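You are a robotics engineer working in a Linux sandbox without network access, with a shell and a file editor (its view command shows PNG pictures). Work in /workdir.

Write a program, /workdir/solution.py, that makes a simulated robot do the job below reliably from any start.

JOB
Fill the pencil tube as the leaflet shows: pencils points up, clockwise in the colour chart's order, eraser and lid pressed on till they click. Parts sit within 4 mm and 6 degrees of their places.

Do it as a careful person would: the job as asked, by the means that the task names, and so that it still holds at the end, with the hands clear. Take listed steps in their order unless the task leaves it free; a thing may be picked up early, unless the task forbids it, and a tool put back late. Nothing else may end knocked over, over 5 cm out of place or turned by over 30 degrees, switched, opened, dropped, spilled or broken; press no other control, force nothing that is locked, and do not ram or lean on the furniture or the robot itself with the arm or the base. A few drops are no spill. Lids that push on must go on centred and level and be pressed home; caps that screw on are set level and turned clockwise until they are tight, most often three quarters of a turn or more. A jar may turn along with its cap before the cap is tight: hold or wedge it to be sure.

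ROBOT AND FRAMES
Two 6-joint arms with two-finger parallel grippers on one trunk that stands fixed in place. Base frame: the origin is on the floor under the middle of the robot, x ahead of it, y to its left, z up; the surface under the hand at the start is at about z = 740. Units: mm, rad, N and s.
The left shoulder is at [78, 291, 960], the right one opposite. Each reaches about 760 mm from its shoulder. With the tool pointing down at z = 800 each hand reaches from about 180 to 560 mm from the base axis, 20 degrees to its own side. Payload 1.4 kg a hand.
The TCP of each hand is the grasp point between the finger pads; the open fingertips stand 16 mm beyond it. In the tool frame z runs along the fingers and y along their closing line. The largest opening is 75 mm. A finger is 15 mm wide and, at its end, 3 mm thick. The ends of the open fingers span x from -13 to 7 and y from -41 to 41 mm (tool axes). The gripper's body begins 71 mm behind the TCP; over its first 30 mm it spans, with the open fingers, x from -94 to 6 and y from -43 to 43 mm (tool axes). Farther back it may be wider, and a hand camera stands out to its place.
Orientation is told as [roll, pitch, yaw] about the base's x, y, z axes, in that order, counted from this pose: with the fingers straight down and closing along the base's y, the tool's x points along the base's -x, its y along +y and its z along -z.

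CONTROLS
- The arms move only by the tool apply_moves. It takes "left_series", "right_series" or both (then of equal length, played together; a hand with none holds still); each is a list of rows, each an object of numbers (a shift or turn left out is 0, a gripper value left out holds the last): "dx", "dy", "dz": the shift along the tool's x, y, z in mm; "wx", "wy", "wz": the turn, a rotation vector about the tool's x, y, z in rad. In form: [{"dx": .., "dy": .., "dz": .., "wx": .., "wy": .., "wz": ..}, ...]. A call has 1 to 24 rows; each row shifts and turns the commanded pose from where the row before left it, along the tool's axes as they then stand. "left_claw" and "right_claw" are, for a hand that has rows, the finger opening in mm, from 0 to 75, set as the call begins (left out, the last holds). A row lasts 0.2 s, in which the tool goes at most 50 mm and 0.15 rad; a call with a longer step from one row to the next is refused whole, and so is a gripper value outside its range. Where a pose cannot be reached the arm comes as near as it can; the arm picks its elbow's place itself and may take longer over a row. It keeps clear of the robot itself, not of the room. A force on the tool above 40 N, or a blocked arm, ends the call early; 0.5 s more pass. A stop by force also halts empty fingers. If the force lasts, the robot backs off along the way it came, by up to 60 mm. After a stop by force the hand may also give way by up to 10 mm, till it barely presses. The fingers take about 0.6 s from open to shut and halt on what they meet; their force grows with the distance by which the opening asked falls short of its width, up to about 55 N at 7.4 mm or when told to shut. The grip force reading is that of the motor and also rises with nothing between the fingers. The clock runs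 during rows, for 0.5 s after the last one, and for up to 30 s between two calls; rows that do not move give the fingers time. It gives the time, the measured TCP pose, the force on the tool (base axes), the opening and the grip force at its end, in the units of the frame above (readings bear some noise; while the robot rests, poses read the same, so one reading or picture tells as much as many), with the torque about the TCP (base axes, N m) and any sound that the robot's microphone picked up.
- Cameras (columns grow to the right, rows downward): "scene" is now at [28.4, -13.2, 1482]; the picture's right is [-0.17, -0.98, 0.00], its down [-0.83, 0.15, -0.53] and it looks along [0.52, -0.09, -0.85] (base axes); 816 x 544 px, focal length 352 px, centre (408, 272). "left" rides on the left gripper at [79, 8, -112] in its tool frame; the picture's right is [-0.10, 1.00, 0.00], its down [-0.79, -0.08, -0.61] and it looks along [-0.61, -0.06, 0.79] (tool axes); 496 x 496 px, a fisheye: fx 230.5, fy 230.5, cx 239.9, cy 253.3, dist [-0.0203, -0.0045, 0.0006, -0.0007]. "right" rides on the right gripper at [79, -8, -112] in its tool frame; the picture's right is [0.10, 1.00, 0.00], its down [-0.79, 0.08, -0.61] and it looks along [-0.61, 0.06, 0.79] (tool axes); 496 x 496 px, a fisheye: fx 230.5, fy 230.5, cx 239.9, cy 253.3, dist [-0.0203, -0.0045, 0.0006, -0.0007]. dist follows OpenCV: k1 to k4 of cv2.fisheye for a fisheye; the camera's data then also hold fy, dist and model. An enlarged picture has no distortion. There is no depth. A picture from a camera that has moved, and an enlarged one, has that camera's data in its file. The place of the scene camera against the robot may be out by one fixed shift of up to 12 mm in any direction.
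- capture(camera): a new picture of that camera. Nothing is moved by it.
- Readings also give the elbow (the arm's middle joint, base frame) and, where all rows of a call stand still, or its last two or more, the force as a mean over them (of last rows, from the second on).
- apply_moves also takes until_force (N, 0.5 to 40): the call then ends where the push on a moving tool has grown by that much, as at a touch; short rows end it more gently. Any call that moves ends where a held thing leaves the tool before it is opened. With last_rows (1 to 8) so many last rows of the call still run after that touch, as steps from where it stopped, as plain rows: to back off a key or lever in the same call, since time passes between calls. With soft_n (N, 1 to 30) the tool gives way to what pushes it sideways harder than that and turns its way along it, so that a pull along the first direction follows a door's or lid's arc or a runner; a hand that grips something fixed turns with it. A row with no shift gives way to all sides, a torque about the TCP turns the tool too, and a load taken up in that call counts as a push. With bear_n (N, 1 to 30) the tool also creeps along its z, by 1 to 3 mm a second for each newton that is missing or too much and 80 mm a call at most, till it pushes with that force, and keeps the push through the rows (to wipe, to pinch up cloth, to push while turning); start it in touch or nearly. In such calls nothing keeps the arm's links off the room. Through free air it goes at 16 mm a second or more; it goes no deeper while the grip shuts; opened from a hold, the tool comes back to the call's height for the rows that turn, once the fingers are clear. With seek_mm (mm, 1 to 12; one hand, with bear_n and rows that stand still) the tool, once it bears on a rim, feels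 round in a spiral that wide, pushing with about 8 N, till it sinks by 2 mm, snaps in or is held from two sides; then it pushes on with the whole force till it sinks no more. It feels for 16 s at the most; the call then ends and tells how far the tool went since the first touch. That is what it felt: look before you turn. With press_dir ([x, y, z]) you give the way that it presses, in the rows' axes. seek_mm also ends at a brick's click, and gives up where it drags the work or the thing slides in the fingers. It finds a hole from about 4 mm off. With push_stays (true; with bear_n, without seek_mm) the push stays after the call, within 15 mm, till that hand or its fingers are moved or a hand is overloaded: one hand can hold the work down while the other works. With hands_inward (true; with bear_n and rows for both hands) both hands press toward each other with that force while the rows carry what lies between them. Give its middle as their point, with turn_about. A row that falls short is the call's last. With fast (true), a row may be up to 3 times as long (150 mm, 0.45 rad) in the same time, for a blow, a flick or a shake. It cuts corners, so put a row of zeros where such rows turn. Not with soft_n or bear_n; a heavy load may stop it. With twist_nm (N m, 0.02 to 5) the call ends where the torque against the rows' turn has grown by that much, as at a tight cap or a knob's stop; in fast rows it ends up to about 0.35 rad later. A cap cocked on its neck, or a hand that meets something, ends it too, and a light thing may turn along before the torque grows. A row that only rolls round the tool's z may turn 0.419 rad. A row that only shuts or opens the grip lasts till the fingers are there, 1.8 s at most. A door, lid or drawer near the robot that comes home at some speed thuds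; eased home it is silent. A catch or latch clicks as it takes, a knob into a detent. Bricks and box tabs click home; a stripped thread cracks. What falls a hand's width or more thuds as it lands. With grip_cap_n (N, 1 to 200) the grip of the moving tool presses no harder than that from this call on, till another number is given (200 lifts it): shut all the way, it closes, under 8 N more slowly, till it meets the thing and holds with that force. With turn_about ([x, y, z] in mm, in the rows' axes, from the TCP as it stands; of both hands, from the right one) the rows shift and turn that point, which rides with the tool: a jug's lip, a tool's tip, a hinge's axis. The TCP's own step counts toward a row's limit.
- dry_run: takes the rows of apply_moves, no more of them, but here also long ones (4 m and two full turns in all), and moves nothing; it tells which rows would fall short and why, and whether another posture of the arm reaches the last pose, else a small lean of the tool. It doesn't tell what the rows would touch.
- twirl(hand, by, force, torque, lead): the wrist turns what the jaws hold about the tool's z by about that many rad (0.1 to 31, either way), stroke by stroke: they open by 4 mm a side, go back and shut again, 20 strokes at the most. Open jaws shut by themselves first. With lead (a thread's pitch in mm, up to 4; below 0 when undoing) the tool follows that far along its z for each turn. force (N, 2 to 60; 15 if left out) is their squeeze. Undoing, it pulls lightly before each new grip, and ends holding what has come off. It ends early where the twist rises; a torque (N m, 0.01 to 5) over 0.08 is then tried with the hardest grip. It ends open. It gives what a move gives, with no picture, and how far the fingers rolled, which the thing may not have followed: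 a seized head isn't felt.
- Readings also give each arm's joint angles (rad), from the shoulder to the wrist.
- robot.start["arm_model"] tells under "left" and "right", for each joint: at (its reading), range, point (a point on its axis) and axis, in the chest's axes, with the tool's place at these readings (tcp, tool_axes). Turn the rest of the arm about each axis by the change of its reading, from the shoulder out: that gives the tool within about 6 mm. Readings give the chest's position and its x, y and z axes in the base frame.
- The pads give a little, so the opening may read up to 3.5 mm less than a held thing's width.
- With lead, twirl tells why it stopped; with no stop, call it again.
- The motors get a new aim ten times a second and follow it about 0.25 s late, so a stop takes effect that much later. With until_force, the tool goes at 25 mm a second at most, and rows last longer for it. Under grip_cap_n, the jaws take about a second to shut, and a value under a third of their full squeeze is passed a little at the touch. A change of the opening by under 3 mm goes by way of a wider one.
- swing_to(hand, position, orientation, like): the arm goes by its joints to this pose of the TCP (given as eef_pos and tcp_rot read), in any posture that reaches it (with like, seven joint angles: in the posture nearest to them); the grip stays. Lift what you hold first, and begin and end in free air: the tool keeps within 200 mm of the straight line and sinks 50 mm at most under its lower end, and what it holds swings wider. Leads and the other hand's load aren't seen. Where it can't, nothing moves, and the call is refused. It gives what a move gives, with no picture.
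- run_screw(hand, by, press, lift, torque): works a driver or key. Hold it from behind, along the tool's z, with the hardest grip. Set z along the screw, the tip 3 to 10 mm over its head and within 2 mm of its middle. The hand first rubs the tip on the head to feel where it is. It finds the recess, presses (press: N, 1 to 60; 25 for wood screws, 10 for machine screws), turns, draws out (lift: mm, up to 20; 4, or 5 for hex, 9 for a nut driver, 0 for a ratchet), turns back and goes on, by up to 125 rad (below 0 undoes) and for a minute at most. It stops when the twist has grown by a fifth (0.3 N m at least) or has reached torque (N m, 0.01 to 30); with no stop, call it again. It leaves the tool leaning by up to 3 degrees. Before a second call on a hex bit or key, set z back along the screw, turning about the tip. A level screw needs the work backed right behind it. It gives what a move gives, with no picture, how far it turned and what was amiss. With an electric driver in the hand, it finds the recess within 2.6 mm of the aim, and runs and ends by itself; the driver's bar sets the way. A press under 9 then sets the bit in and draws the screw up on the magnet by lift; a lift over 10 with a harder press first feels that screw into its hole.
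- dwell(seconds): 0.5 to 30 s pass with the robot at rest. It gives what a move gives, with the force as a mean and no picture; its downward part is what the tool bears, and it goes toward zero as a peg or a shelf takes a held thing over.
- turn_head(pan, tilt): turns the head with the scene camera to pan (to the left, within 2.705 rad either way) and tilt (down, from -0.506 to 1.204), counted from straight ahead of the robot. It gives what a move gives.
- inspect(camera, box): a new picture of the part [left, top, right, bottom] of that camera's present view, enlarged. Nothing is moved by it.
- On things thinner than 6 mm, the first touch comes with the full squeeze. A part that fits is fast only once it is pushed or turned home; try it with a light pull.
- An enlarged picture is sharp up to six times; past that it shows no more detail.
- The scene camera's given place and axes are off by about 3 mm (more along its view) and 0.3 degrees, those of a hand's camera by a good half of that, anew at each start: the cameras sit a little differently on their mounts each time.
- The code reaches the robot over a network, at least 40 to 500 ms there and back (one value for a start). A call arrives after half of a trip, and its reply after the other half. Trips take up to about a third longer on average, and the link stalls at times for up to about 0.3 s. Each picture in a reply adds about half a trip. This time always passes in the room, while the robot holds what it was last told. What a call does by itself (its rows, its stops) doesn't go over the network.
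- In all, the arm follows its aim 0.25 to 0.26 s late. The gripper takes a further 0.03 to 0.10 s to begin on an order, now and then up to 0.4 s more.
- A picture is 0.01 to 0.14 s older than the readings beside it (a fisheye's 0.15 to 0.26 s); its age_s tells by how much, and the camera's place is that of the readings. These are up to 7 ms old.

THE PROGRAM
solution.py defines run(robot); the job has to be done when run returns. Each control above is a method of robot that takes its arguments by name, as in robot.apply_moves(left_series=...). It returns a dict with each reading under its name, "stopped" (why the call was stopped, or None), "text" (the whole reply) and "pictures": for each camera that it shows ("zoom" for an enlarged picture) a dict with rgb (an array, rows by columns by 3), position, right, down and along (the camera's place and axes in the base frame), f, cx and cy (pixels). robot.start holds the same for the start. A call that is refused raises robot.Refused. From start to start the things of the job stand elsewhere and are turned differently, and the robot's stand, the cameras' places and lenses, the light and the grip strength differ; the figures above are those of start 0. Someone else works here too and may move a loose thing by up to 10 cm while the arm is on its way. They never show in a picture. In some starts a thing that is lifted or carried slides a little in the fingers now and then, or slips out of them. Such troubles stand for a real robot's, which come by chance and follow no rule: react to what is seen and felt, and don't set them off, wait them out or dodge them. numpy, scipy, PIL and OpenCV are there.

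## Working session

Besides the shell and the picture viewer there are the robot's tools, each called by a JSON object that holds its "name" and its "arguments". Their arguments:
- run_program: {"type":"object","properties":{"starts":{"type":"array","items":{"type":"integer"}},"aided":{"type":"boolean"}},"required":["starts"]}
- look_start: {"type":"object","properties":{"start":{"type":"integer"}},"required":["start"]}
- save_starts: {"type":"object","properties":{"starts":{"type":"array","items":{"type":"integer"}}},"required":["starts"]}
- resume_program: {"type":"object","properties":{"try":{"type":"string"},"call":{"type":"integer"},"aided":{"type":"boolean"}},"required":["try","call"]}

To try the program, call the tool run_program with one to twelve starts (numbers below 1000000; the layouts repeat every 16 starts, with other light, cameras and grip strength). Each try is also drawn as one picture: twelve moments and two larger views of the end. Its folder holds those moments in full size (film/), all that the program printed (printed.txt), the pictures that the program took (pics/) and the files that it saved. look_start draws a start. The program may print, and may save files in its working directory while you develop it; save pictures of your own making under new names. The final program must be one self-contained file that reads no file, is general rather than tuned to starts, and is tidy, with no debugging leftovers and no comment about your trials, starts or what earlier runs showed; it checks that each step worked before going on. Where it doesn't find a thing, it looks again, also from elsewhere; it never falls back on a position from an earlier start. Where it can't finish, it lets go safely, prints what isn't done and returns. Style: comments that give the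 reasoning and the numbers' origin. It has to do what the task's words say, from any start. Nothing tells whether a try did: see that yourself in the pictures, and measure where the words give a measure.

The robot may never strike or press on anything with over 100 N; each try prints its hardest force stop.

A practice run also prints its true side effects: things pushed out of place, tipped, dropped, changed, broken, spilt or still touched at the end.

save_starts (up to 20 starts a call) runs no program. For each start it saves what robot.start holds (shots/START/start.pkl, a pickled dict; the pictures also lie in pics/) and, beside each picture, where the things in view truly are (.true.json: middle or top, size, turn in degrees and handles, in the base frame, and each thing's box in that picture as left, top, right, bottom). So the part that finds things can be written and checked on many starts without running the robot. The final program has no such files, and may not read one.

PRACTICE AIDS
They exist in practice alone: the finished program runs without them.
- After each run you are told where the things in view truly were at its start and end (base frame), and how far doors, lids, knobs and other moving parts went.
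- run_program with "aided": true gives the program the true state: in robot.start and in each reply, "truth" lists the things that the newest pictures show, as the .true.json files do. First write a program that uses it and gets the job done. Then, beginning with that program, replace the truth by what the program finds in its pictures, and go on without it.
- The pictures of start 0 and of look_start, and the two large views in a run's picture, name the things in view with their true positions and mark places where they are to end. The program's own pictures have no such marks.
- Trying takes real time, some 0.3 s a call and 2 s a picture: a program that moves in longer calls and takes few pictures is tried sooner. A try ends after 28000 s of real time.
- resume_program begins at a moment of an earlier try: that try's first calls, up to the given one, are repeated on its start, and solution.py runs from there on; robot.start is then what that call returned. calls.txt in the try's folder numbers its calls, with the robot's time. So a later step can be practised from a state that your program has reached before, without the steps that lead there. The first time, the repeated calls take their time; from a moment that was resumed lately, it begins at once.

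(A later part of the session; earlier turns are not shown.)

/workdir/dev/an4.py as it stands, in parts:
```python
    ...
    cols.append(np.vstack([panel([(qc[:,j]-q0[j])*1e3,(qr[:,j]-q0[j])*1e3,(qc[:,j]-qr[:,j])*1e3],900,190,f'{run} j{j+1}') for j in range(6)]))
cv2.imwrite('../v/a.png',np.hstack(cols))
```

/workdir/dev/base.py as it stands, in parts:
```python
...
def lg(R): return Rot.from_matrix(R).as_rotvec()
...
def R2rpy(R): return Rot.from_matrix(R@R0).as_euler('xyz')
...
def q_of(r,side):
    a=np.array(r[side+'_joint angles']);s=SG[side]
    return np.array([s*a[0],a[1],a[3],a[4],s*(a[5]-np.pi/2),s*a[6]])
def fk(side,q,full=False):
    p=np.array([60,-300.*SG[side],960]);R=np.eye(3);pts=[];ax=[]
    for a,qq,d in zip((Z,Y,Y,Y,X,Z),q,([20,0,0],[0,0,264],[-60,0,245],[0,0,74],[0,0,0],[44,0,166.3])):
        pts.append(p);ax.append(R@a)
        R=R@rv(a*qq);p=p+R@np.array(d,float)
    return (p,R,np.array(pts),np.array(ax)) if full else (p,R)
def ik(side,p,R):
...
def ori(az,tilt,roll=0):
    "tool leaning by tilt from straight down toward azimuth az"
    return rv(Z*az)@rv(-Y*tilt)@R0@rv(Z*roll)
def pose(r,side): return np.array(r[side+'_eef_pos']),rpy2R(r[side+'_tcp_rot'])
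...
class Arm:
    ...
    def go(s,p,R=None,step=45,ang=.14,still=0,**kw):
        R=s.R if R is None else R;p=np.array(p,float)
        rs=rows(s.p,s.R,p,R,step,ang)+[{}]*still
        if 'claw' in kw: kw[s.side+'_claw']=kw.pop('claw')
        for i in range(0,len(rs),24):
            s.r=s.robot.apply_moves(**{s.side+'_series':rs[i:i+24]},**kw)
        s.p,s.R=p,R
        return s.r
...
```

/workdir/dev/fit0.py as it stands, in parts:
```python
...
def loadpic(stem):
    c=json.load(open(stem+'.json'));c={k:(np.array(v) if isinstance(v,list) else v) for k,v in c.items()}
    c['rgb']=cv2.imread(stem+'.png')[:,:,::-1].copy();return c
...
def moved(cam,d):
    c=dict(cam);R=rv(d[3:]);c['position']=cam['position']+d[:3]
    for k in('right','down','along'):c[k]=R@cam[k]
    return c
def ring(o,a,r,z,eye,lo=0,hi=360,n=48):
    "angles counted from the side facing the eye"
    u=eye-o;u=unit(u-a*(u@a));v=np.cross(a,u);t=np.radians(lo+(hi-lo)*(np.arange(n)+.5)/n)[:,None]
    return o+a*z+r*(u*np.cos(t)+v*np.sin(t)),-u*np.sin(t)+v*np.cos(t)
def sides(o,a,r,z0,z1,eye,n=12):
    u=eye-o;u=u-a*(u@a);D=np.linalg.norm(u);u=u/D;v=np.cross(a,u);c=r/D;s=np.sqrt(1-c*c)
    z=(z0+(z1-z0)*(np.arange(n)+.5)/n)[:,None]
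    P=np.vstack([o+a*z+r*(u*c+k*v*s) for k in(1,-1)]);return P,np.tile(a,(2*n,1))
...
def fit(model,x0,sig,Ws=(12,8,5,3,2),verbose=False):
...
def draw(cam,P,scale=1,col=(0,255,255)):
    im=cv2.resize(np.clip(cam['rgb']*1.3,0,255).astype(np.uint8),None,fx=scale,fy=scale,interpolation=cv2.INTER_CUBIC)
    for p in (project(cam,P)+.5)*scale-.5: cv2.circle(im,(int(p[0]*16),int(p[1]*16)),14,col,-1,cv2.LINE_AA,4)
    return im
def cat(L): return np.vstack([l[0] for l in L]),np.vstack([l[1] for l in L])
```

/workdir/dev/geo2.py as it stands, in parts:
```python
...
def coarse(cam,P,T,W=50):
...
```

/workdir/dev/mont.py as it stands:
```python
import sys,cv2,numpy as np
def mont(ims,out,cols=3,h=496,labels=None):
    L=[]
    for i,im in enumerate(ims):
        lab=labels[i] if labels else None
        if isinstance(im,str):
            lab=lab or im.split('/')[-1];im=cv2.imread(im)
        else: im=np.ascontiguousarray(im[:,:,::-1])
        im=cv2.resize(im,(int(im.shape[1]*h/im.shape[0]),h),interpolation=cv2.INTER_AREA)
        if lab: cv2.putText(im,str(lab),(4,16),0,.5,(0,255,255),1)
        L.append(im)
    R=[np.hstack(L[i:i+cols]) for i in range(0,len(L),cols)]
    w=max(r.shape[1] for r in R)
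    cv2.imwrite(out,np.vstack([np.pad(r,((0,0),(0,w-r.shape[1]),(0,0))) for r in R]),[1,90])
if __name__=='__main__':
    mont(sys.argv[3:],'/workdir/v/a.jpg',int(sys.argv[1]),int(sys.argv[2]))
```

View /workdir/v/b.jpg

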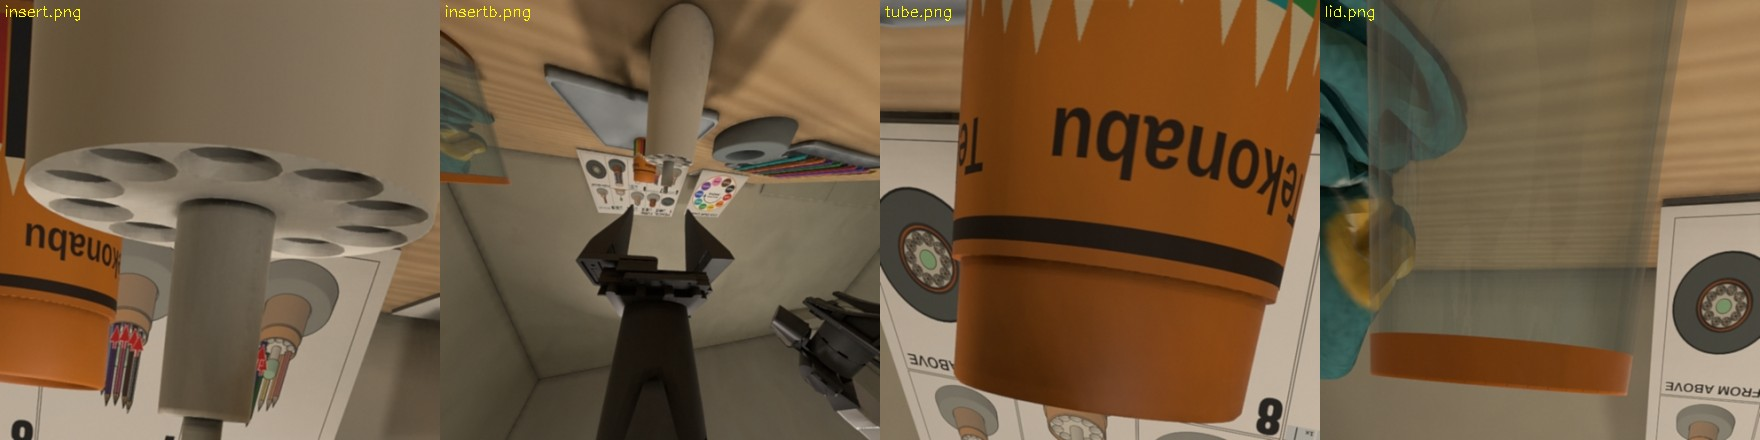

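View /workdir/v/a.jpg

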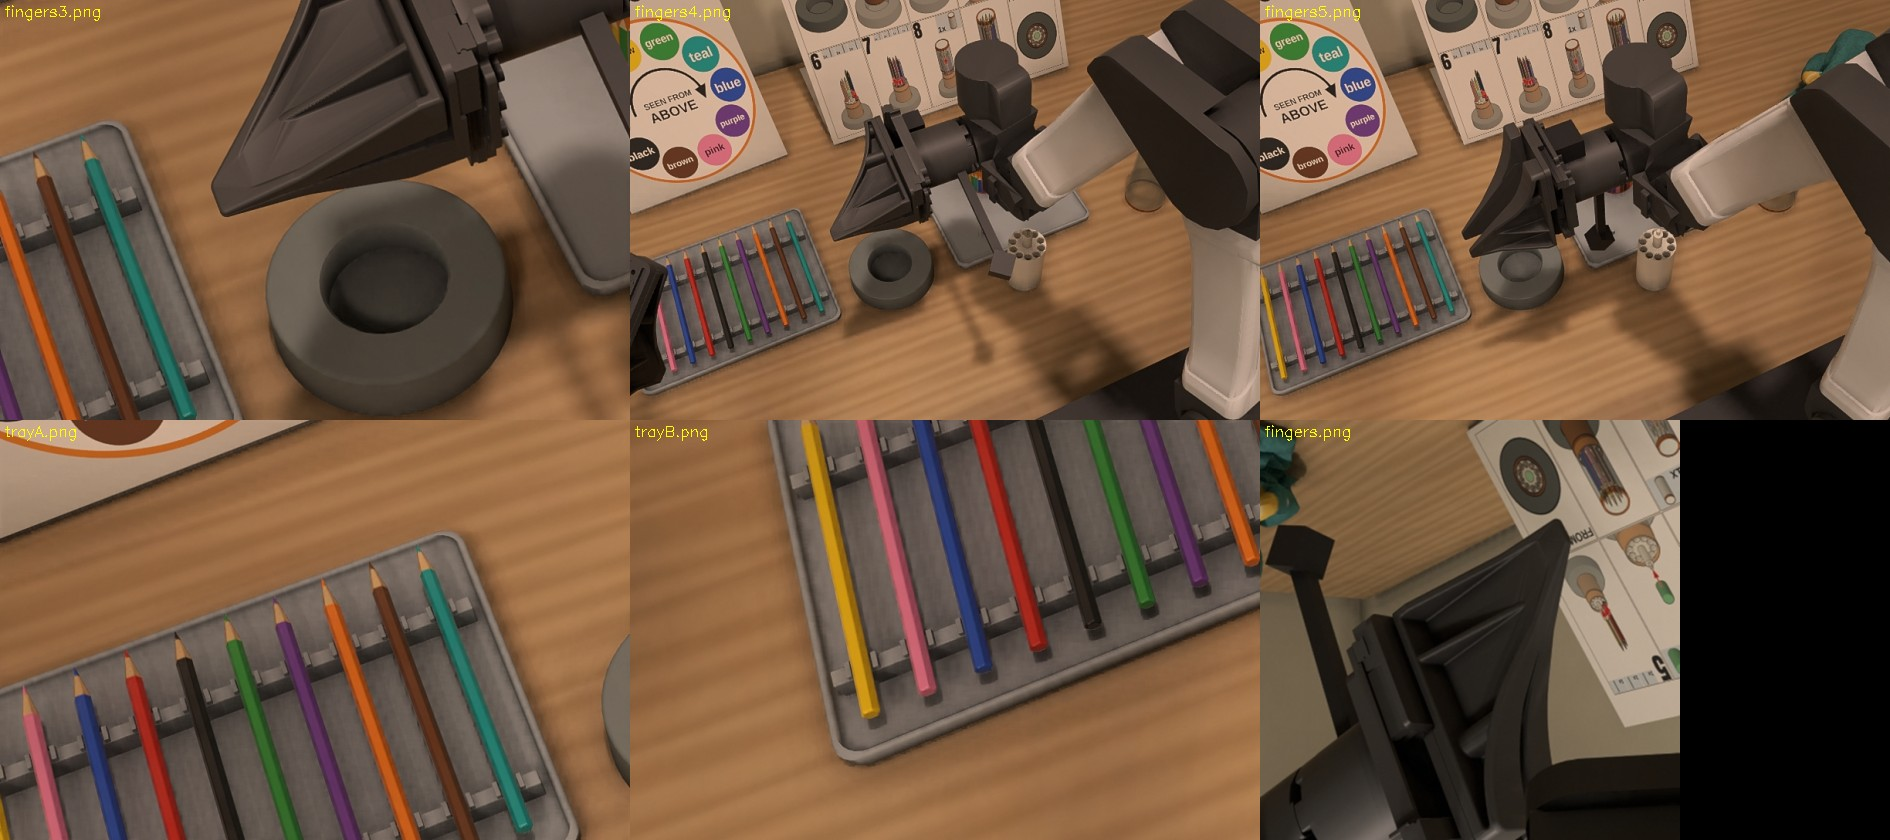

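```bash
cd /workdir/dev && cat > geo3.py <<'E'
from fit0 import *
log=pickle.load(open('../runs/007_start2/log.pkl','rb'));Lg={t:(r,a,b) for t,c,r,a,b in log}
def back(cam,uv,p0,n):
    d=cam['along']+(uv[0]-cam['cx'])/cam['f']*cam['right']+(uv[1]-cam['cy'])/cam['f']*cam['down']
    return cam['position']+d*((p0-cam['position'])@n)/(d@n)
k=544/420
r,a,b=Lg['fingers3z'];cam=r['pictures']['zoom'];p,R=pose(a,'right')
for uv in [(212,187),(222,215),(228,216),(300,199),(370,182),(440,165),(250,115),(295,45),(330,0),(470,163),(503,145),(460,30)]:
    print(uv,(R.T@(back(cam,np.array(uv)*k,p,R[:,1])-p)).round(1))
r,a,b=Lg['fingers4z'];cam=r['pictures']['zoom'];p,R=pose(a,'right');print('whole')
for uv in [(831,233),(835,241),(872,108),(890,106),(920,200),(990,262),(1000,250),(1016,262),(1010,280),(992,274),(958,176),(966,172),(925,140),(935,180),(955,60),(985,38),(1020,65),(1040,205)]:
    print(uv,(R.T@(back(cam,(np.array(uv)-[630,0])*k,p,R[:,1])-p)).round(1))
r,a,b=Lg['trayAz'];cam=r['pictures']['zoom'];print('tray')
for uv,z in [((419,547),761.4),((427,570),761.4),((523,830),761.4),((472,598),757),((475,611),757),((540,773),757),((545,788),757),((452,605),761),((449,531),750)]:
    print(uv,back(cam,(np.array(uv)-[0,420])*k,Z*z,Z).round(1))
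side,log=pickle.load(open('../runs/006_start18/log.pkl','rb'))
for l in log[28:38]: print(l[2]['right_joint angles'],l[2]['right_eef_pos'],l[2]['right_tcp_rot'],((ik(side,*pose(l[2],side))-q_of(l[2],side))*1e3).round(1))
E
python3 geo3.py
cat > geo4.py <<'E'
from fit0 import *
from mont import mont
log=pickle.load(open('../runs/007_start2/log.pkl','rb'));c7={t[:-1]:r['pictures']['zoom'] for t,c,r,a,b in log if t.endswith('z')}
log=pickle.load(open('../runs/004_start2/log.pkl','rb'));c4={t[:-1]:r['pictures']['zoom'] for t,c,r,*_ in log if t.endswith('z')}
c2=loadpic('../runs/002_start2/pics/009_zoom')
o=np.array([378,-262,740.]);a=Z
def top(e,g):
    L=[ring(o,a,25,g['H'],e,-140,140),sides(o,a,25,55,76,e)]
    for i in range(10):
        t=g['spin']+i*np.pi/5;L.append(ring(o+g['rr']*np.array([np.cos(t),np.sin(t),0]),a,g['rh'],g['H'],e,n=12))
    return L
def post(e,g): return [ring(o,a,g['rp'],g['zp'],e,-90,90,12),sides(o,a,g['rp'],85,101,e,6),sides(o,a,g['rpin'],g['zp']+2,g['zp']+6,e,4),ring(o,a,g['rp'],g['H'],e,-80,80,12)]
exec(open('geo2.py').read().split('def coarse')[1].join(['def coarse','']).split('ims=[]')[0])
D=dict(H=80,rr=18.7,rh=5.5,spin=.23,rp=6.1,zp=105,rpin=2.6);keys=list(D)
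cs=[c2,c4['insert'],c7['insert']]
for i in(1,2):
    cs[i]=moved(cs[i],np.r_[0,0,0,0,np.radians(2.2),0])
cs=[moved(c,np.r_[coarse(c,*cat(top(c['position'],D)),W=70),0,0,0]) for c in cs]
def model(x,full=True):
    g=dict(zip(keys,x[18:]));out=[]
    for i,c in enumerate(cs):
        c=moved(c,x[6*i:6*i+6]);e=c['position'];out.append((c,*cat(top(e,g)+(post(e,g) if full else [])+([ring(o,a,25,.3,e,-70,70)] if i==0 else []))))
    return out
x=np.r_[np.zeros(18),[D[a] for a in keys]]
x,q=fit(lambda x:model(x,False),x,[5]*3+[.003]*3+([5]*3+[.03]*3)*2+[.01]*len(keys),(14,10,6,4))
x,q=fit(model,x,[5]*3+[.003]*3+([5]*3+[.03]*3)*2+[2 if a!='spin' else .1 for a in keys],(12,8,6,4,3,2))
print(q,dict(zip(keys,x[18:].round(2).tolist())),cs[0]['position']-c2['position']+x[:3]);g=dict(zip(keys,x[18:]))
mont([draw(c,np.vstack([P,ring(o,a,1.5,g['zp']+8,c['position'],n=8)[0],ring(o+18.7*np.array([np.cos(.23+np.pi),np.sin(.23+np.pi),0]),a,4.4,g['H']-2,c['position'],n=20)[0]])) for c,P,T in model(x)],'../v/a.jpg',3,520)
E
python3 geo4.py
```

```text
(212, 187) [-11.5  -0.    9.6]
(222, 215) [-1.2 -0.   9.8]
(228, 216) [-0.2  0.   8.2]
(300, 199) [  2.6  -0.  -14.9]
(370, 182) [  5.2  -0.  -37.6]
(440, 165) [  7.8  -0.  -60.7]
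(250, 115) [-31.3   0.  -10. ]
(295, 45) [-50.2  -0.  -32.1]
(330, 0) [-62.    0.  -48.6]
(470, 163) [ 10.6   0.  -70. ]
(503, 145) [  8.6   0.  -82.4]
(460, 30) [-35.9   0.  -84.9]
whole
(831, 233) [-9.5  0.   9.5]
(835, 241) [-0.6  0.   8.7]
(872, 108) [-124.    -0.   -72.4]
(890, 106) [-120.    0.  -90.]
(920, 200) [-11.4   0.  -79.3]
(990, 262) [  71.5    0.  -116. ]
(1000, 250) [  64.     0.  -129.6]
(1016, 262) [  80.5    0.  -138.6]
(1010, 280) [  94.6    0.  -126. ]
(992, 274) [  83.    -0.  -112.9]
(958, 176) [ -22.2   -0.  -123.1]
(966, 172) [ -23.4   -0.  -132.1]
(925, 140) [ -71.    -0.  -108.2]
(935, 180) [ -26.1   -0.  -100.6]
(955, 60) [-149.6    0.  -173.3]
(985, 38) [-165.     0.  -214.4]
(1020, 65) [-120.4   -0.  -235.3]
(1040, 205) [  35.4    0.  -184.9]
tray
(419, 547) [607.7   0.6 761.4]
(427, 570) [592.5   1.  761.4]
(523, 830) [434.9   2.8 761.4]
(472, 598) [570.3 -14.  757. ]
(475, 611) [562.3 -13.  757. ]
(540, 773) [462.5 -13.3 757. ]
(545, 788) [453.9 -12.9 757. ]
(452, 605) [567.5  -4.  761. ]
(449, 531) [620.2 -15.4 750. ]
[0.302, 0.297, 0.0, 1.754, 0.401, 1.358, -0.176] [491.0, -136.6, 941.0] [0.065, -0.714, 0.532] [ 0.3 -0.6  1.4 -0.5 -0.9 -1. ]
[0.3, 0.297, 0.0, 1.754, 0.401, 1.358, -0.176] [491.4, -137.2, 941.2] [0.065, -0.714, 0.531] [ 0.7 -0.2 -0.1  0.6 -1.3 -1.5]
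[0.298, 0.297, 0.0, 1.754, 0.401, 1.358, -0.178] [492.0, -138.1, 941.1] [0.065, -0.714, 0.529] [ 0.4  0.9 -1.   0.6 -1.5  0.3]
[0.298, 0.297, 0.0, 1.754, 0.401, 1.358, -0.178] [492.0, -138.1, 941.2] [0.065, -0.714, 0.529] [ 0.4  0.8 -1.3  1.  -1.5  0.3]
[0.298, 0.297, 0.0, 1.754, 0.401, 1.358, -0.178] [492.1, -138.3, 941.3] [0.063, -0.714, 0.529] [ 0.6  0.4 -1.2  0.9  0.7  0.5]
[0.297, 0.297, 0.0, 1.754, 0.401, 1.358, -0.18] [492.2, -138.6, 941.3] [0.063, -0.714, 0.531] [ 0.4  0.7 -1.7  1.6 -1.3  0. ]
[0.293, 0.297, 0.0, 1.754, 0.401, 1.354, -0.183] [492.7, -140.3, 941.6] [0.063, -0.715, 0.531] [-0.2 -0.1 -1.5  2.  -0.5 -0.5]
[0.291, 0.297, 0.0, 1.754, 0.401, 1.353, -0.187] [493.0, -140.8, 941.9] [0.061, -0.717, 0.534] [ 0.4 -1.1 -0.5  0.4 -0.7  0.5]
[0.288, 0.297, 0.0, 1.752, 0.401, 1.349, -0.19] [493.6, -141.8, 942.2] [0.061, -0.719, 0.534] [ 0.3 -1.6  1.7 -0.9  1.   1.3]
[0.288, 0.295, 0.0, 1.752, 0.401, 1.349, -0.19] [493.7, -141.8, 942.5] [0.061, -0.719, 0.536] [-0.1  0.8 -0.1  0.9 -0.6 -0.6]
(np.float64(0.17044799257971327), np.float64(0.8295774647887324), 710) {'H': 82.23, 'rr': 18.79, 'rh': 5.58, 'spin': 0.23, 'rp': 6.1, 'zp': 106.81, 'rpin': 2.67} [-9.935  7.106 15.805]
```

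View /workdir/v/a.jpg

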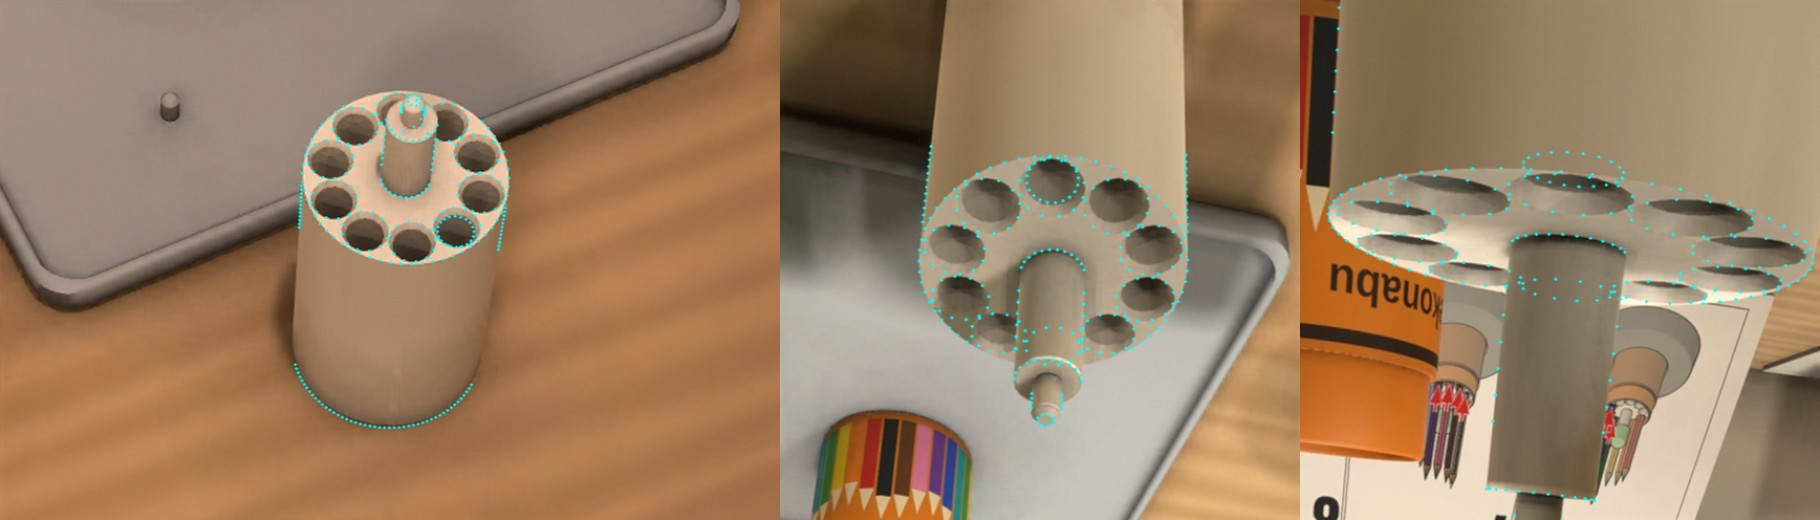

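```bash
cd /workdir/dev && cat > an5.py <<'E'
from base import *
for run in('006_start18','006_start5'):
    side,log=pickle.load(open(f'../runs/{run}/log.pkl','rb'));U=[];T=[]
    for d,qc,r in log:
        q=q_of(r,side);p,R,pts,ax=fk(side,q,True);J=np.vstack([np.cross(ax,p-pts).T/1000,ax.T])
        U.append(qc-q);T.append(-J.T@np.r_[r[side+'_force'],r[side+'_ft_torque']])
    U,T=np.array(U),np.array(T)
    for j in range(6):
        k=np.polyfit(U[:,j],T[:,j],1);print(run,j,k,np.std(T[:,j]-np.polyval(k,U[:,j])).round(3))
E
python3 an5.py
cat > ../solution.py <<'E'
import sys,os,time
sys.path.insert(0,'/workdir/dev')
from base import *
def run(robot):
    start=int(os.getcwd().split('start')[-1])
    A=Arm(robot,'right');B=Arm(robot,'left');log=[]
    B.go([260,460,1020],ori(.5,0))
    A.go([520,-150,990],ori(.6,.87),still=4)
    tip=np.array([115,0,96.]);rng=np.random.default_rng(0)
    c=ik('right',A.p,A.R);edge={1:np.array([6,19,12,16,10,9.])*1e-3,-1:np.array([7,22,17,17,10,9.])*1e-3}
    base=A.p+A.R@tip;Rt=A.R
    def state():
        q=q_of(A.r,'right');p,R,pts,ax=fk('right',q,True);t=np.array(A.r['right_eef_pos'])+R@tip
        return q,t,R,np.vstack([np.cross(ax,t-pts).T,ax.T])
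    mode=start//16
    for trial in range(14):
        goal=base+rng.uniform(-1,1,3)*(20 if trial%2==0 else 2.5)
        if trial%2: goal=last+rng.uniform(-1,1,3)*2.5
        last=goal;errs=[]
        for it in range(9):
            q,t,R,J=state();e=np.r_[goal-t,lg(Rt@R.T)];errs.append(f'{np.hypot(*e[:2]):.1f}/{e[2]:.0f}')
            if it==8: break
            u=c-q
            W=1/np.array([.3,.3,1.5,.012,.012,.03])
            if mode==0: cost=1/np.array([.02]*6)
            else: cost=1/(np.array([.003,.002,.002,.006,.006,.008])*(1 if mode==1 else 2))
            if np.linalg.norm(e[:3])>5: cost=cost*.05
            def solve(cost): return np.linalg.lstsq(np.vstack([J*W[:,None],np.diag(cost)]),np.r_[e*W,np.zeros(6)],rcond=None)[0]
            d=solve(cost)
            move=abs(d)*np.linalg.norm(J[:3],axis=0)>.2
            d=solve(np.where(move,cost,1e5));s=np.sign(d)*move
            ed=np.where(s>0,edge[1],edge[-1])
            c=np.where(move,q+d*(.85)+s*ed,q+u*.6)
            A.go(*fk('right',c),still=1 if abs(d).max()>.02 else 0)
            u=c-state()[0]
            for j in range(6):
                if move[j] and abs(d[j])<.02: edge[s[j]][j]+=.7*(s[j]*u[j]-edge[s[j]][j])
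            log.append((q,d,c,state()[0]))
        print(mode,' '.join(errs),np.degrees(np.linalg.norm(e[3:])).round(1))
    pickle.dump(log,open('log.pkl','wb'))
E
```

```text
006_start18 0 [49.007  0.059] 0.261
006_start18 1 [47.016 -0.062] 0.344
006_start18 2 [49.855 -0.039] 0.477
006_start18 3 [18.735 -0.103] 0.265
006_start18 4 [-4.116 -0.038] 0.092
006_start18 5 [9.486 0.004] 0.039
006_start5 0 [43.359  0.013] 0.267
006_start5 1 [49.541 -0.134] 0.397
006_start5 2 [70.817  0.057] 0.513
006_start5 3 [25.603 -0.134] 0.302
006_start5 4 [-13.293   0.021] 0.11
006_start5 5 [5.988 0.016] 0.045
```

{"name": "run_program", "arguments": {"starts": [2,18,34]}}

```text
start 2: the program ran to its end; ended at 97 s after 114 calls; force stops 0; side effects: none; picture: runs/008_start2/film.png
truly, at the start (base frame, mm): round stone holder middle [459.0, -99.0, 755.0], turned 98.0 degrees; short card tube middle [550.0, -284.0, 790.0], turned 104.0 degrees; ten-hole insert middle [378.0, -262.0, 796.0], turned 13.0 degrees; red drawing pencil middle [520.0, 151.0, 761.0], turned -90.0 degrees; orange drawing pencil middle [520.0, 55.0, 761.0], turned -90.0 degrees; yellow drawing pencil middle [520.0, 223.0, 761.0], turned -90.0 degrees; green drawing pencil middle [520.0, 103.0, 761.0], turned -90.0 degrees; teal drawing pencil middle [520.0, 7.0, 761.0], turned -90.0 degrees; blue drawing pencil middle [520.0, 175.0, 761.0], turned -90.0 degrees; purple drawing pencil middle [520.0, 79.0, 761.0], turned -90.0 degrees; pink drawing pencil middle [520.0, 199.0, 761.0], turned -90.0 degrees; brown drawing pencil middle [520.0, 31.0, 761.0], turned -90.0 degrees; black drawing pencil middle [520.0, 127.0, 761.0], turned -90.0 degrees; round cap eraser middle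 [649.0, -183.0, 752.0], turned 30.0 degrees; tall clear lid middle [422.0, -488.0, 801.0], turned -89.0 degrees; pencil tray middle [520.0, 115.0, 750.0], turned -90.0 degrees
truly, at the end (base frame, mm): round stone holder middle [459.0, -99.0, 755.0], turned 98.0 degrees; short card tube middle [550.0, -284.0, 790.0], turned 104.0 degrees; ten-hole insert middle [378.0, -262.0, 796.0], turned 13.0 degrees; red drawing pencil middle [520.0, 151.0, 761.0], turned -90.0 degrees; orange drawing pencil middle [520.0, 55.0, 761.0], turned -90.0 degrees; yellow drawing pencil middle [520.0, 223.0, 761.0], turned -90.0 degrees; green drawing pencil middle [520.0, 103.0, 761.0], turned -90.0 degrees; teal drawing pencil middle [520.0, 7.0, 761.0], turned -90.0 degrees; blue drawing pencil middle [520.0, 175.0, 761.0], turned -90.0 degrees; purple drawing pencil middle [520.0, 79.0, 761.0], turned -90.0 degrees; pink drawing pencil middle [520.0, 199.0, 761.0], turned -90.0 degrees; brown drawing pencil middle [520.0, 31.0, 761.0], turned -90.0 degrees; black drawing pencil middle [520.0, 127.0, 761.0], turned -90.0 degrees; round cap eraser middle [649.0, -183.0, 752.0], turned 30.0 degrees; tall clear lid middle [422.0, -488.0, 801.0], turned -89.0 degrees; tube tray middle [515.0, -290.0, 747.0], turned -90.0 degrees
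0 16.9/-14 4.8/-3 2.7/-1 1.9/1 1.3/-0 0.1/-0 1.4/0 1.4/0 1.7/1 0.3
0 2.9/1 0.8/1 2.3/-2 1.2/-0 0.4/-0 2.1/3 2.2/2 0.7/1 0.5/1 0.1
0 24.2/-1 5.8/3 4.5/3 1.8/0 2.0/-1 1.1/1 0.6/-2 1.2/-0 2.8/2 0.2
0 3.0/3 0.7/-1 0.7/-2 1.6/1 1.8/3 2.3/2 1.8/-2 0.4/1 1.0/1 0.2
0 28.9/1 9.8/-1 9.5/-5 6.7/-5 1.8/-1 0.7/0 1.5/1 1.7/-0 0.7/2 0.2
0 1.3/4 1.0/3 1.5/-0 1.3/-2 0.4/0 0.9/-0 0.5/-0 0.1/-0 0.1/-0 0.1
0 28.9/22 2.9/2 3.0/3 1.1/-0 0.7/0 1.3/0 0.9/1 0.6/1 0.2/-0 0.5
0 1.3/-1 0.9/0 0.9/0 1.0/-1 0.5/-0 0.5/-0 1.4/-1 0.7/-1 1.2/1 0.3
0 22.0/13 9.4/-4 6.4/-3 4.3/-6 3.0/-1 2.8/1 0.8/-2 0.8/1 0.8/-1 0.1
0 1.8/-2 1.3/-2 2.0/0 0.5/-0 1.2/2 0.5/-0 0.7/-0 0.3/-1 1.7/1 0.1
0 31.5/-11 6.8/3 5.3/2 1.4/-1 1.3/-1 2.0/-1 1.9/0 1.4/0 1.1/0 0.2
0 2.9/-2 1.3/-2 1.7/-2 1.7/-2 1.6/-1 1.3/-2 1.1/-1 1.7/2 1.5/0 0.4
0 20.5/-4 2.9/-3 3.0/-2 1.1/-1 1.3/-1 0.9/0 1.3/1 0.8/-2 1.0/2 0.4
0 1.9/0 1.7/2 1.0/0 1.8/-3 1.6/1 1.6/1 0.7/-0 0.6/-0 0.4/-0 0.1

start 18: the program ran to its end; ended at 110 s after 114 calls; force stops 0; side effects: none; picture: runs/008_start18/film.png
truly, at the start (base frame, mm): round stone holder middle [459.0, -99.0, 755.0], turned 98.0 degrees; short card tube middle [550.0, -284.0, 790.0], turned 104.0 degrees; ten-hole insert middle [378.0, -262.0, 796.0], turned 13.0 degrees; red drawing pencil middle [520.0, 151.0, 761.0], turned -90.0 degrees; orange drawing pencil middle [520.0, 55.0, 761.0], turned -90.0 degrees; yellow drawing pencil middle [520.0, 223.0, 761.0], turned -90.0 degrees; green drawing pencil middle [520.0, 103.0, 761.0], turned -90.0 degrees; teal drawing pencil middle [520.0, 7.0, 761.0], turned -90.0 degrees; blue drawing pencil middle [520.0, 175.0, 761.0], turned -90.0 degrees; purple drawing pencil middle [520.0, 79.0, 761.0], turned -90.0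 degrees; pink drawing pencil middle [520.0, 199.0, 761.0], turned -90.0 degrees; brown drawing pencil middle [520.0, 31.0, 761.0], turned -90.0 degrees; black drawing pencil middle [520.0, 127.0, 761.0], turned -90.0 degrees; round cap eraser middle [649.0, -183.0, 752.0], turned 30.0 degrees; tall clear lid middle [422.0, -488.0, 801.0], turned -89.0 degrees; pencil tray middle [520.0, 115.0, 750.0], turned -90.0 degrees
truly, at the end (base frame, mm): round stone holder middle [459.0, -99.0, 755.0], turned 98.0 degrees; short card tube middle [550.0, -284.0, 790.0], turned 104.0 degrees; ten-hole insert middle [378.0, -262.0, 796.0], turned 13.0 degrees; red drawing pencil middle [520.0, 151.0, 761.0], turned -90.0 degrees; orange drawing pencil middle [520.0, 55.0, 761.0], turned -90.0 degrees; yellow drawing pencil middle [520.0, 223.0, 761.0], turned -90.0 degrees; green drawing pencil middle [520.0, 103.0, 761.0], turned -90.0 degrees; teal drawing pencil middle [520.0, 7.0, 761.0], turned -90.0 degrees; blue drawing pencil middle [520.0, 175.0, 761.0], turned -90.0 degrees; purple drawing pencil middle [520.0, 79.0, 761.0], turned -90.0 degrees; pink drawing pencil middle [520.0, 199.0, 761.0], turned -90.0 degrees; brown drawing pencil middle [520.0, 31.0, 761.0], turned -90.0 degrees; black drawing pencil middle [520.0, 127.0, 761.0], turned -90.0 degrees; round cap eraser middle [649.0, -183.0, 752.0], turned 30.0 degrees; tall clear lid middle [422.0, -488.0, 801.0], turned -89.0 degrees; tube tray middle [515.0, -290.0, 747.0], turned -90.0 degrees
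1 15.8/-19 4.8/-6 1.6/-3 1.1/-2 1.1/-2 1.4/1 1.3/1 2.9/-1 2.3/4 0.6
1 3.2/4 3.2/4 3.2/3 1.3/2 1.2/2 0.5/1 1.4/-0 2.0/-1 1.1/1 0.2
1 24.6/-1 3.9/-1 2.3/-2 0.9/-3 0.4/-3 0.5/-3 2.3/-2 0.8/-1 0.1/-1 1.1
1 2.5/-1 0.6/0 1.0/0 2.0/-1 0.1/-0 1.1/1 0.2/0 0.2/-0 0.7/-0 0.9
1 29.2/1 8.3/-2 2.6/-3 0.7/0 0.6/1 1.3/-1 0.4/0 1.2/1 0.7/1 0.9
1 1.4/3 0.4/2 0.8/-1 1.2/-0 0.5/0 0.8/-1 0.4/-0 0.4/-0 1.7/1 0.8
1 30.6/23 5.0/-2 1.8/-0 0.7/-1 1.9/-2 1.2/-2 0.5/-0 0.4/-0 1.2/0 1.5
1 1.2/-1 1.4/-1 2.0/0 2.2/-1 1.0/-0 2.4/1 1.7/0 2.6/-2 0.6/-1 1.6
1 23.0/11 3.9/1 2.4/1 0.6/1 0.6/1 0.2/1 0.2/1 0.3/1 0.1/1 0.7
1 1.0/0 0.3/0 1.3/0 0.5/1 0.4/-0 1.0/1 1.1/1 1.3/1 0.4/0 0.4
1 29.7/-11 6.5/-2 7.3/1 2.7/1 1.3/1 0.6/0 0.5/-0 0.9/0 1.6/1 0.3
1 2.7/-2 0.3/-1 1.5/-2 2.2/-1 1.0/-1 1.2/-1 1.8/-1 0.7/-0 1.2/1 0.3
1 20.4/-4 5.3/-4 2.2/-2 1.5/-0 1.3/-1 0.5/-0 0.6/-0 1.0/0 0.7/0 1.2
1 2.2/-2 0.9/-1 0.9/-1 0.5/-1 0.4/-1 0.5/-1 1.0/-1 0.8/-1 0.2/-1 1.3

start 34: the program ran to its end; ended at 114 s after 114 calls; force stops 0; side effects: none; picture: runs/008_start34/film.png
truly, at the start (base frame, mm): round stone holder middle [459.0, -99.0, 755.0], turned 98.0 degrees; short card tube middle [550.0, -284.0, 790.0], turned 104.0 degrees; ten-hole insert middle [378.0, -262.0, 796.0], turned 13.0 degrees; red drawing pencil middle [520.0, 151.0, 761.0], turned -90.0 degrees; orange drawing pencil middle [520.0, 55.0, 761.0], turned -90.0 degrees; yellow drawing pencil middle [520.0, 223.0, 761.0], turned -90.0 degrees; green drawing pencil middle [520.0, 103.0, 761.0], turned -90.0 degrees; teal drawing pencil middle [520.0, 7.0, 761.0], turned -90.0 degrees; blue drawing pencil middle [520.0, 175.0, 761.0], turned -90.0 degrees; purple drawing pencil middle [520.0, 79.0, 761.0], turned -90.0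 degrees; pink drawing pencil middle [520.0, 199.0, 761.0], turned -90.0 degrees; brown drawing pencil middle [520.0, 31.0, 761.0], turned -90.0 degrees; black drawing pencil middle [520.0, 127.0, 761.0], turned -90.0 degrees; round cap eraser middle [649.0, -183.0, 752.0], turned 30.0 degrees; tall clear lid middle [422.0, -488.0, 801.0], turned -89.0 degrees; tube tray middle [515.0, -290.0, 747.0], turned -90.0 degrees
truly, at the end (base frame, mm): round stone holder middle [459.0, -99.0, 755.0], turned 98.0 degrees; short card tube middle [550.0, -284.0, 790.0], turned 104.0 degrees; ten-hole insert middle [378.0, -262.0, 796.0], turned 13.0 degrees; red drawing pencil middle [520.0, 151.0, 761.0], turned -90.0 degrees; orange drawing pencil middle [520.0, 55.0, 761.0], turned -90.0 degrees; yellow drawing pencil middle [520.0, 223.0, 761.0], turned -90.0 degrees; green drawing pencil middle [520.0, 103.0, 761.0], turned -90.0 degrees; teal drawing pencil middle [520.0, 7.0, 761.0], turned -90.0 degrees; blue drawing pencil middle [520.0, 175.0, 761.0], turned -90.0 degrees; purple drawing pencil middle [520.0, 79.0, 761.0], turned -90.0 degrees; pink drawing pencil middle [520.0, 199.0, 761.0], turned -90.0 degrees; brown drawing pencil middle [520.0, 31.0, 761.0], turned -90.0 degrees; black drawing pencil middle [520.0, 127.0, 761.0], turned -90.0 degrees; round cap eraser middle [649.0, -183.0, 752.0], turned 30.0 degrees; tall clear lid middle [422.0, -488.0, 801.0], turned -89.0 degrees; tube tray middle [515.0, -290.0, 747.0], turned -90.0 degrees
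2 12.4/-19 7.3/-0 2.2/-1 1.2/0 1.2/-0 1.2/-0 1.1/0 0.8/-1 0.6/0 0.1
2 0.9/1 0.5/0 0.2/-0 0.1/-0 0.6/-0 2.6/-1 2.5/-1 2.6/2 2.3/1 0.2
2 25.0/-1 3.5/2 2.6/1 1.1/-1 1.5/-1 0.6/0 0.4/-0 0.2/0 1.2/2 0.5
2 3.2/2 2.2/1 0.6/0 0.4/0 0.3/1 1.0/1 0.2/-0 0.1/-0 1.1/1 0.5
2 29.3/2 4.5/-2 3.3/-1 3.0/-1 1.3/0 2.3/1 2.4/1 1.4/1 1.7/-1 0.7
2 1.9/2 1.6/0 0.6/-1 0.1/-0 0.2/0 0.2/0 0.2/-0 0.3/-0 0.3/0 0.6
2 29.0/23 3.2/2 4.5/3 0.9/1 1.9/0 1.3/1 1.9/-0 2.4/1 1.2/-0 0.3
2 2.2/-1 2.5/-4 1.2/-3 3.1/2 1.7/1 0.7/-0 0.4/-0 0.5/-0 1.0/-0 0.6
2 21.8/12 7.3/-2 5.0/-1 1.6/1 1.7/-0 0.1/0 0.1/-0 0.4/0 0.4/0 0.1
2 0.5/-0 1.3/0 0.4/0 0.1/-0 0.2/-0 1.5/-1 1.6/-1 2.5/1 2.6/1 0.4
2 31.2/-11 4.2/-2 2.5/-3 1.7/-3 0.5/-1 1.7/-0 2.0/-1 0.6/1 1.0/0 1.2
2 1.3/-2 1.8/-2 1.2/-0 1.8/1 1.1/-1 1.1/-1 1.1/2 0.6/-0 0.4/1 0.8
2 21.2/-4 9.7/-8 6.4/-6 7.6/-10 7.5/-4 4.6/-2 0.4/-3 1.3/-1 1.3/1 0.3
2 0.5/-1 0.4/-1 0.4/0 0.6/-1 1.2/1 0.9/-1 0.9/-0 2.8/3 2.7/2 0.6
```

```bash
cd /workdir/dev && cat > an6.py <<'E'
from base import *
import cv2
ims=[]
L=sum([pickle.load(open(f'../runs/008_start{s}/log.pkl','rb')) for s in(2,18,34)],[])
for j in range(6):
    im=np.full((420,600,3),255,np.uint8);f=lambda u,d:(int(300+u*7e3),int(210-d*10e3))
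    for u in np.arange(-.04,.041,.01): cv2.line(im,f(u,-1),f(u,1),(210,210,210) if abs(u)>1e-6 else (0,0,0))
    for u in np.arange(-.02,.021,.005): cv2.line(im,f(-1,u),f(1,u),(210,210,210) if abs(u)>1e-6 else (0,0,0))
    for i,(q,d,c,q2) in enumerate(L):
        if i==0: continue
        prev=(L[i-1][2]-L[i-1][3])[j];u=(c-q)[j]
        rev=np.sign(prev)!=np.sign(u)
        cv2.circle(im,f(u,(q2-q)[j]+np.random.uniform(-3e-4,3e-4)),2,(0,0,220) if rev else (200,0,0),-1)
    cv2.putText(im,f'j{j+1}: move vs command offset (grid 10 x 5 mrad)',(5,15),0,.5,(0,0,0));ims.append(im)
cv2.imwrite('../v/a.png',np.vstack([np.hstack(ims[:3]),np.hstack(ims[3:])]))
for q,d,c,q2 in L[120:142]: print((d*1e3).round(0),((c-q)*1e3).round(0),((q2-q)*1e3).round(0))
E
python3 an6.py
```

```text
[-1. -4. -5. -2. -4.  4.] [-10. -25. -22. -17. -16.  13.] [-2. -2.  0.  0. -3.  4.]
[ 1. -3. -6. -1. -0.  0.] [  7. -25. -26. -18.  -8.   5.] [ 5.  0.  0. -5.  0.  5.]
[-2. -1. -1. -2.  4. -4.] [-10. -26. -25. -16.  14. -14.] [-5.  0. -1.  0.  1. -5.]
[ 1. -1. -1. -1. -2.  0.] [  4. -26. -25. -16. -15.  -5.] [ 2.  0.  0. -2. -3.  0.]
[-1. -1. -0.  0.  2. -1.] [ -7. -26. -25.  -9.  14. -10.] [-2.  0.  0.  2. -2. -2.]
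[ 0. -1. -0. -1. -0.  0.] [ -3. -27. -25. -15.  10.  -5.] [ 0. -1. -4. -2.  2.  0.]
[-0. -0.  0.  4.  0. -0.] [ -2. -15. -13.  23.   5.  -3.] [ 0.  0.  0. -2. -2.  0.]
[-0. -0.  0.  5.  1.  0.] [-6. -9.  8. 28. 16. -2.] [0. 0. 0. 9. 2. 0.]
[ 45.  44. -42. -26.  36.  37.] [ 41.  56. -58. -36.  44.  41.] [ 40.  34. -37. -17.  33.  33.]
[  2.   1.  -1. -10.  -2.   0.] [  4.  20. -23. -22. -14.   5.] [ 0.  0. -1. -4. -2.  2.]
[ 1.  2. -0. -7. -0. -0.] [  4.  21. -13. -23.  -7.   2.] [ 0.  0.  0. -3. -2.  0.]
[ 1.  2.  0. -3.  0. -0.] [  5.  22.   8. -22.  -3.   1.] [ 0.  0.  0. -4.  0.  0.]
[ 1.  2.  0. -0.  0. -0.] [  5.  23.   9. -11.  -2.   1.] [ 0.  2.  0. -1.  0.  0.]
[-0.  2.  1.  0.  0. -0.] [-6. 22.  9. -6. -1.  0.] [-3.  2.  0.  0.  0.  0.]
[ 2.  1.  0. -1. -3.  2.] [  7.  22.   9. -19. -14.  11.] [3. 2. 0. 0. 0. 5.]
[ 0.  1.  0. -1.  1. -2.] [  2.  21.   6. -20.  15. -11.] [ 0.  0.  0. -2.  2.  0.]
[ 2.  1.  0.  2. -3.  2.] [  6.  21.  10.  22. -16.   8.] [ 2.  0.  3.  0. -7.  2.]
[ 0.  0. -0. -1.  1. -2.] [  2.  13.   4. -19.  14. -12.] [ 0.  0.  0.  2.  4. -2.]
[ 1.  0. -0. -2. -0. -0.] [  5.   8.   2. -22.   6.  -6.] [ 0. -2.  0. -7.  0.  0.]
[ 1.  0.  1.  5. -0.  0.] [ 6.  6.  8. 26.  4. -3.] [ 0.  0.  0.  5. -2.  0.]
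[ 0.  0. -0. -0.  0. -0.] [ 6. 21.  5. 13.  3. -2.] [0. 2. 2. 2. 0. 0.]
[ 1. -0. -0. -2.  0. -1.] [  6.  11. -22. -19.   2. -11.] [ 0.  0. -2. -2.  0.  0.]
```

View /workdir/v/a.png

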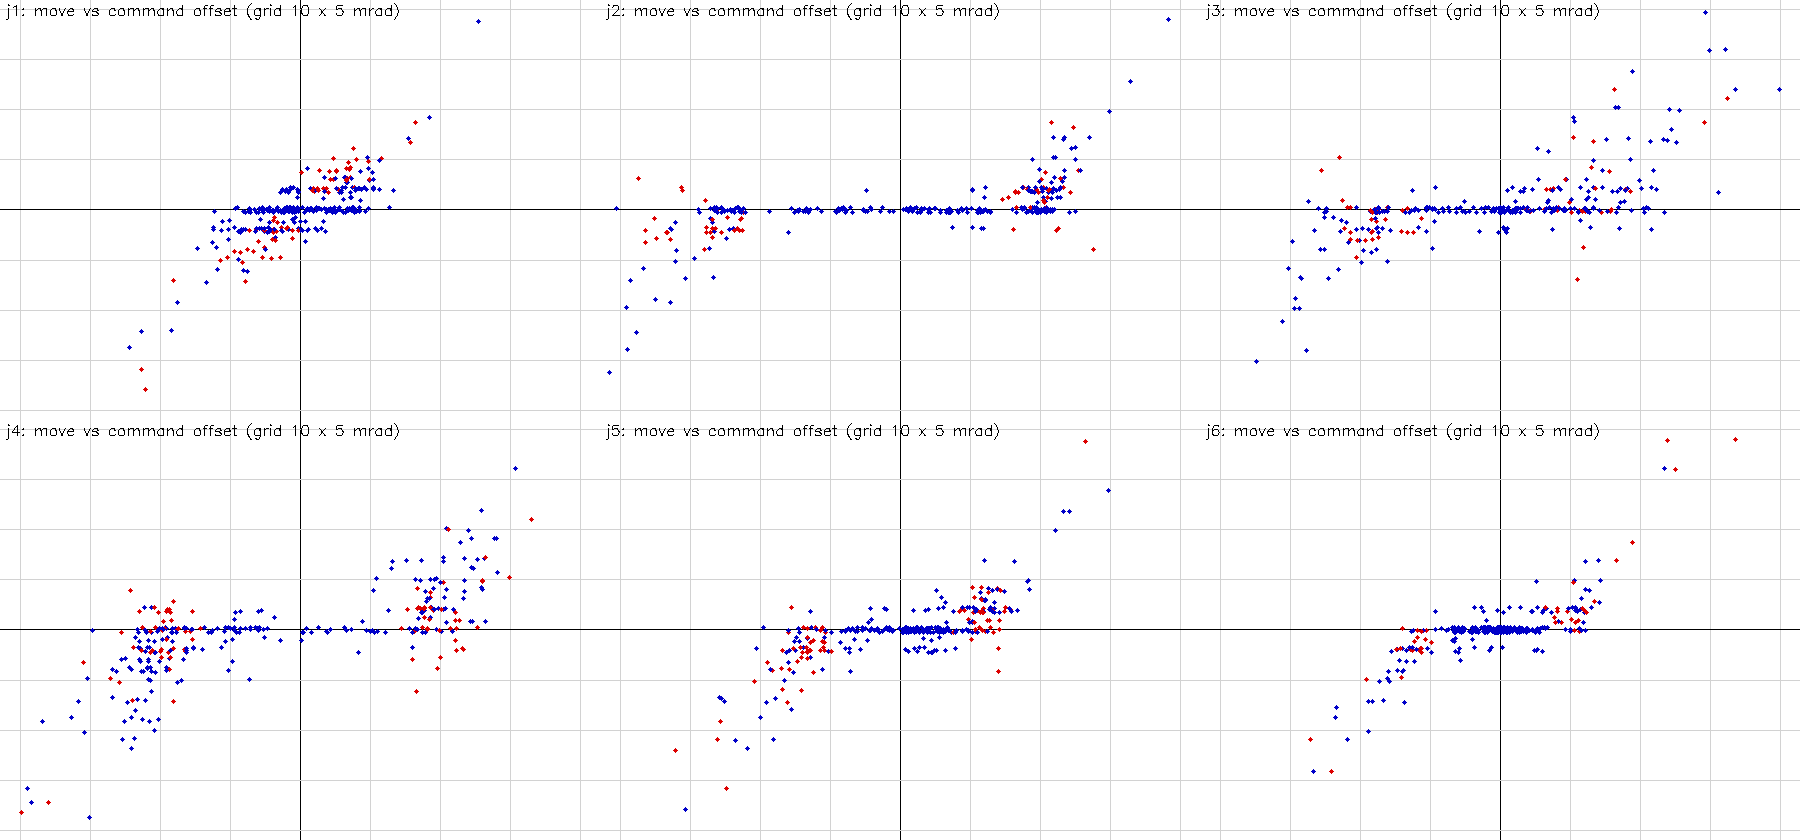

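```bash
cd /workdir && cat > solution.py <<'E'
import sys,os,time
sys.path.insert(0,'/workdir/dev')
from base import *
def run(robot):
    start=int(os.getcwd().split('start')[-1])
    A=Arm(robot,'right');B=Arm(robot,'left');log=[]
    def show(tag):
        r=A.r;q=q_of(r,'right');c=ik('right',A.p,A.R)
        print(tag,r['stopped'],r['right_eef_pos'],r['right_force'],r['right_ft_torque'],((c-q)*1e3).round(0));log.append((tag,c,r))
    B.go([260,460,1020],ori(.5,0))
    if start==2:
        A.go([330,-400,950],ori(0,.8),claw=0);A.go([400,-60,950],ori(.6,.8));A.go([330,-10,900],ori(.8,.8))
        A.go([380,-10,775],ori(.8,.8),still=3);show('above')
        for i in range(9): A.go(A.p-Z*8,still=1);show('down')
        for i in range(3): A.go(A.p+Y*8,still=1);show('side')
        A.go([380,-10,780],still=3);show('up')
        A.go(A.p-Z*60,step=10,until_force=8);show('until');print(A.r['text'][:300])
        A.go(A.p,still=2);show('zero')
        A.go(A.p+Z*20,still=2);show('up20')
        r=robot.swing_to(hand='right',position=[380,-10,800],orientation=R2rpy(ori(.8,.8)).tolist());A.r=r;A.p=np.array([380,-10,800.]);show('swing')
        A.go([380,-10,760],still=2);show('near')
        A.go(A.p,still=10,bear_n=15,press_dir=(A.R.T@-Z).tolist());show('bear');print(A.r['text'][:300])
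        A.go(A.p,still=2);show('zero')
        A.go(A.p+Z*30,still=2);show('up30')
    pickle.dump(log,open('log.pkl','wb'))
E
```

```text
(no output)
```

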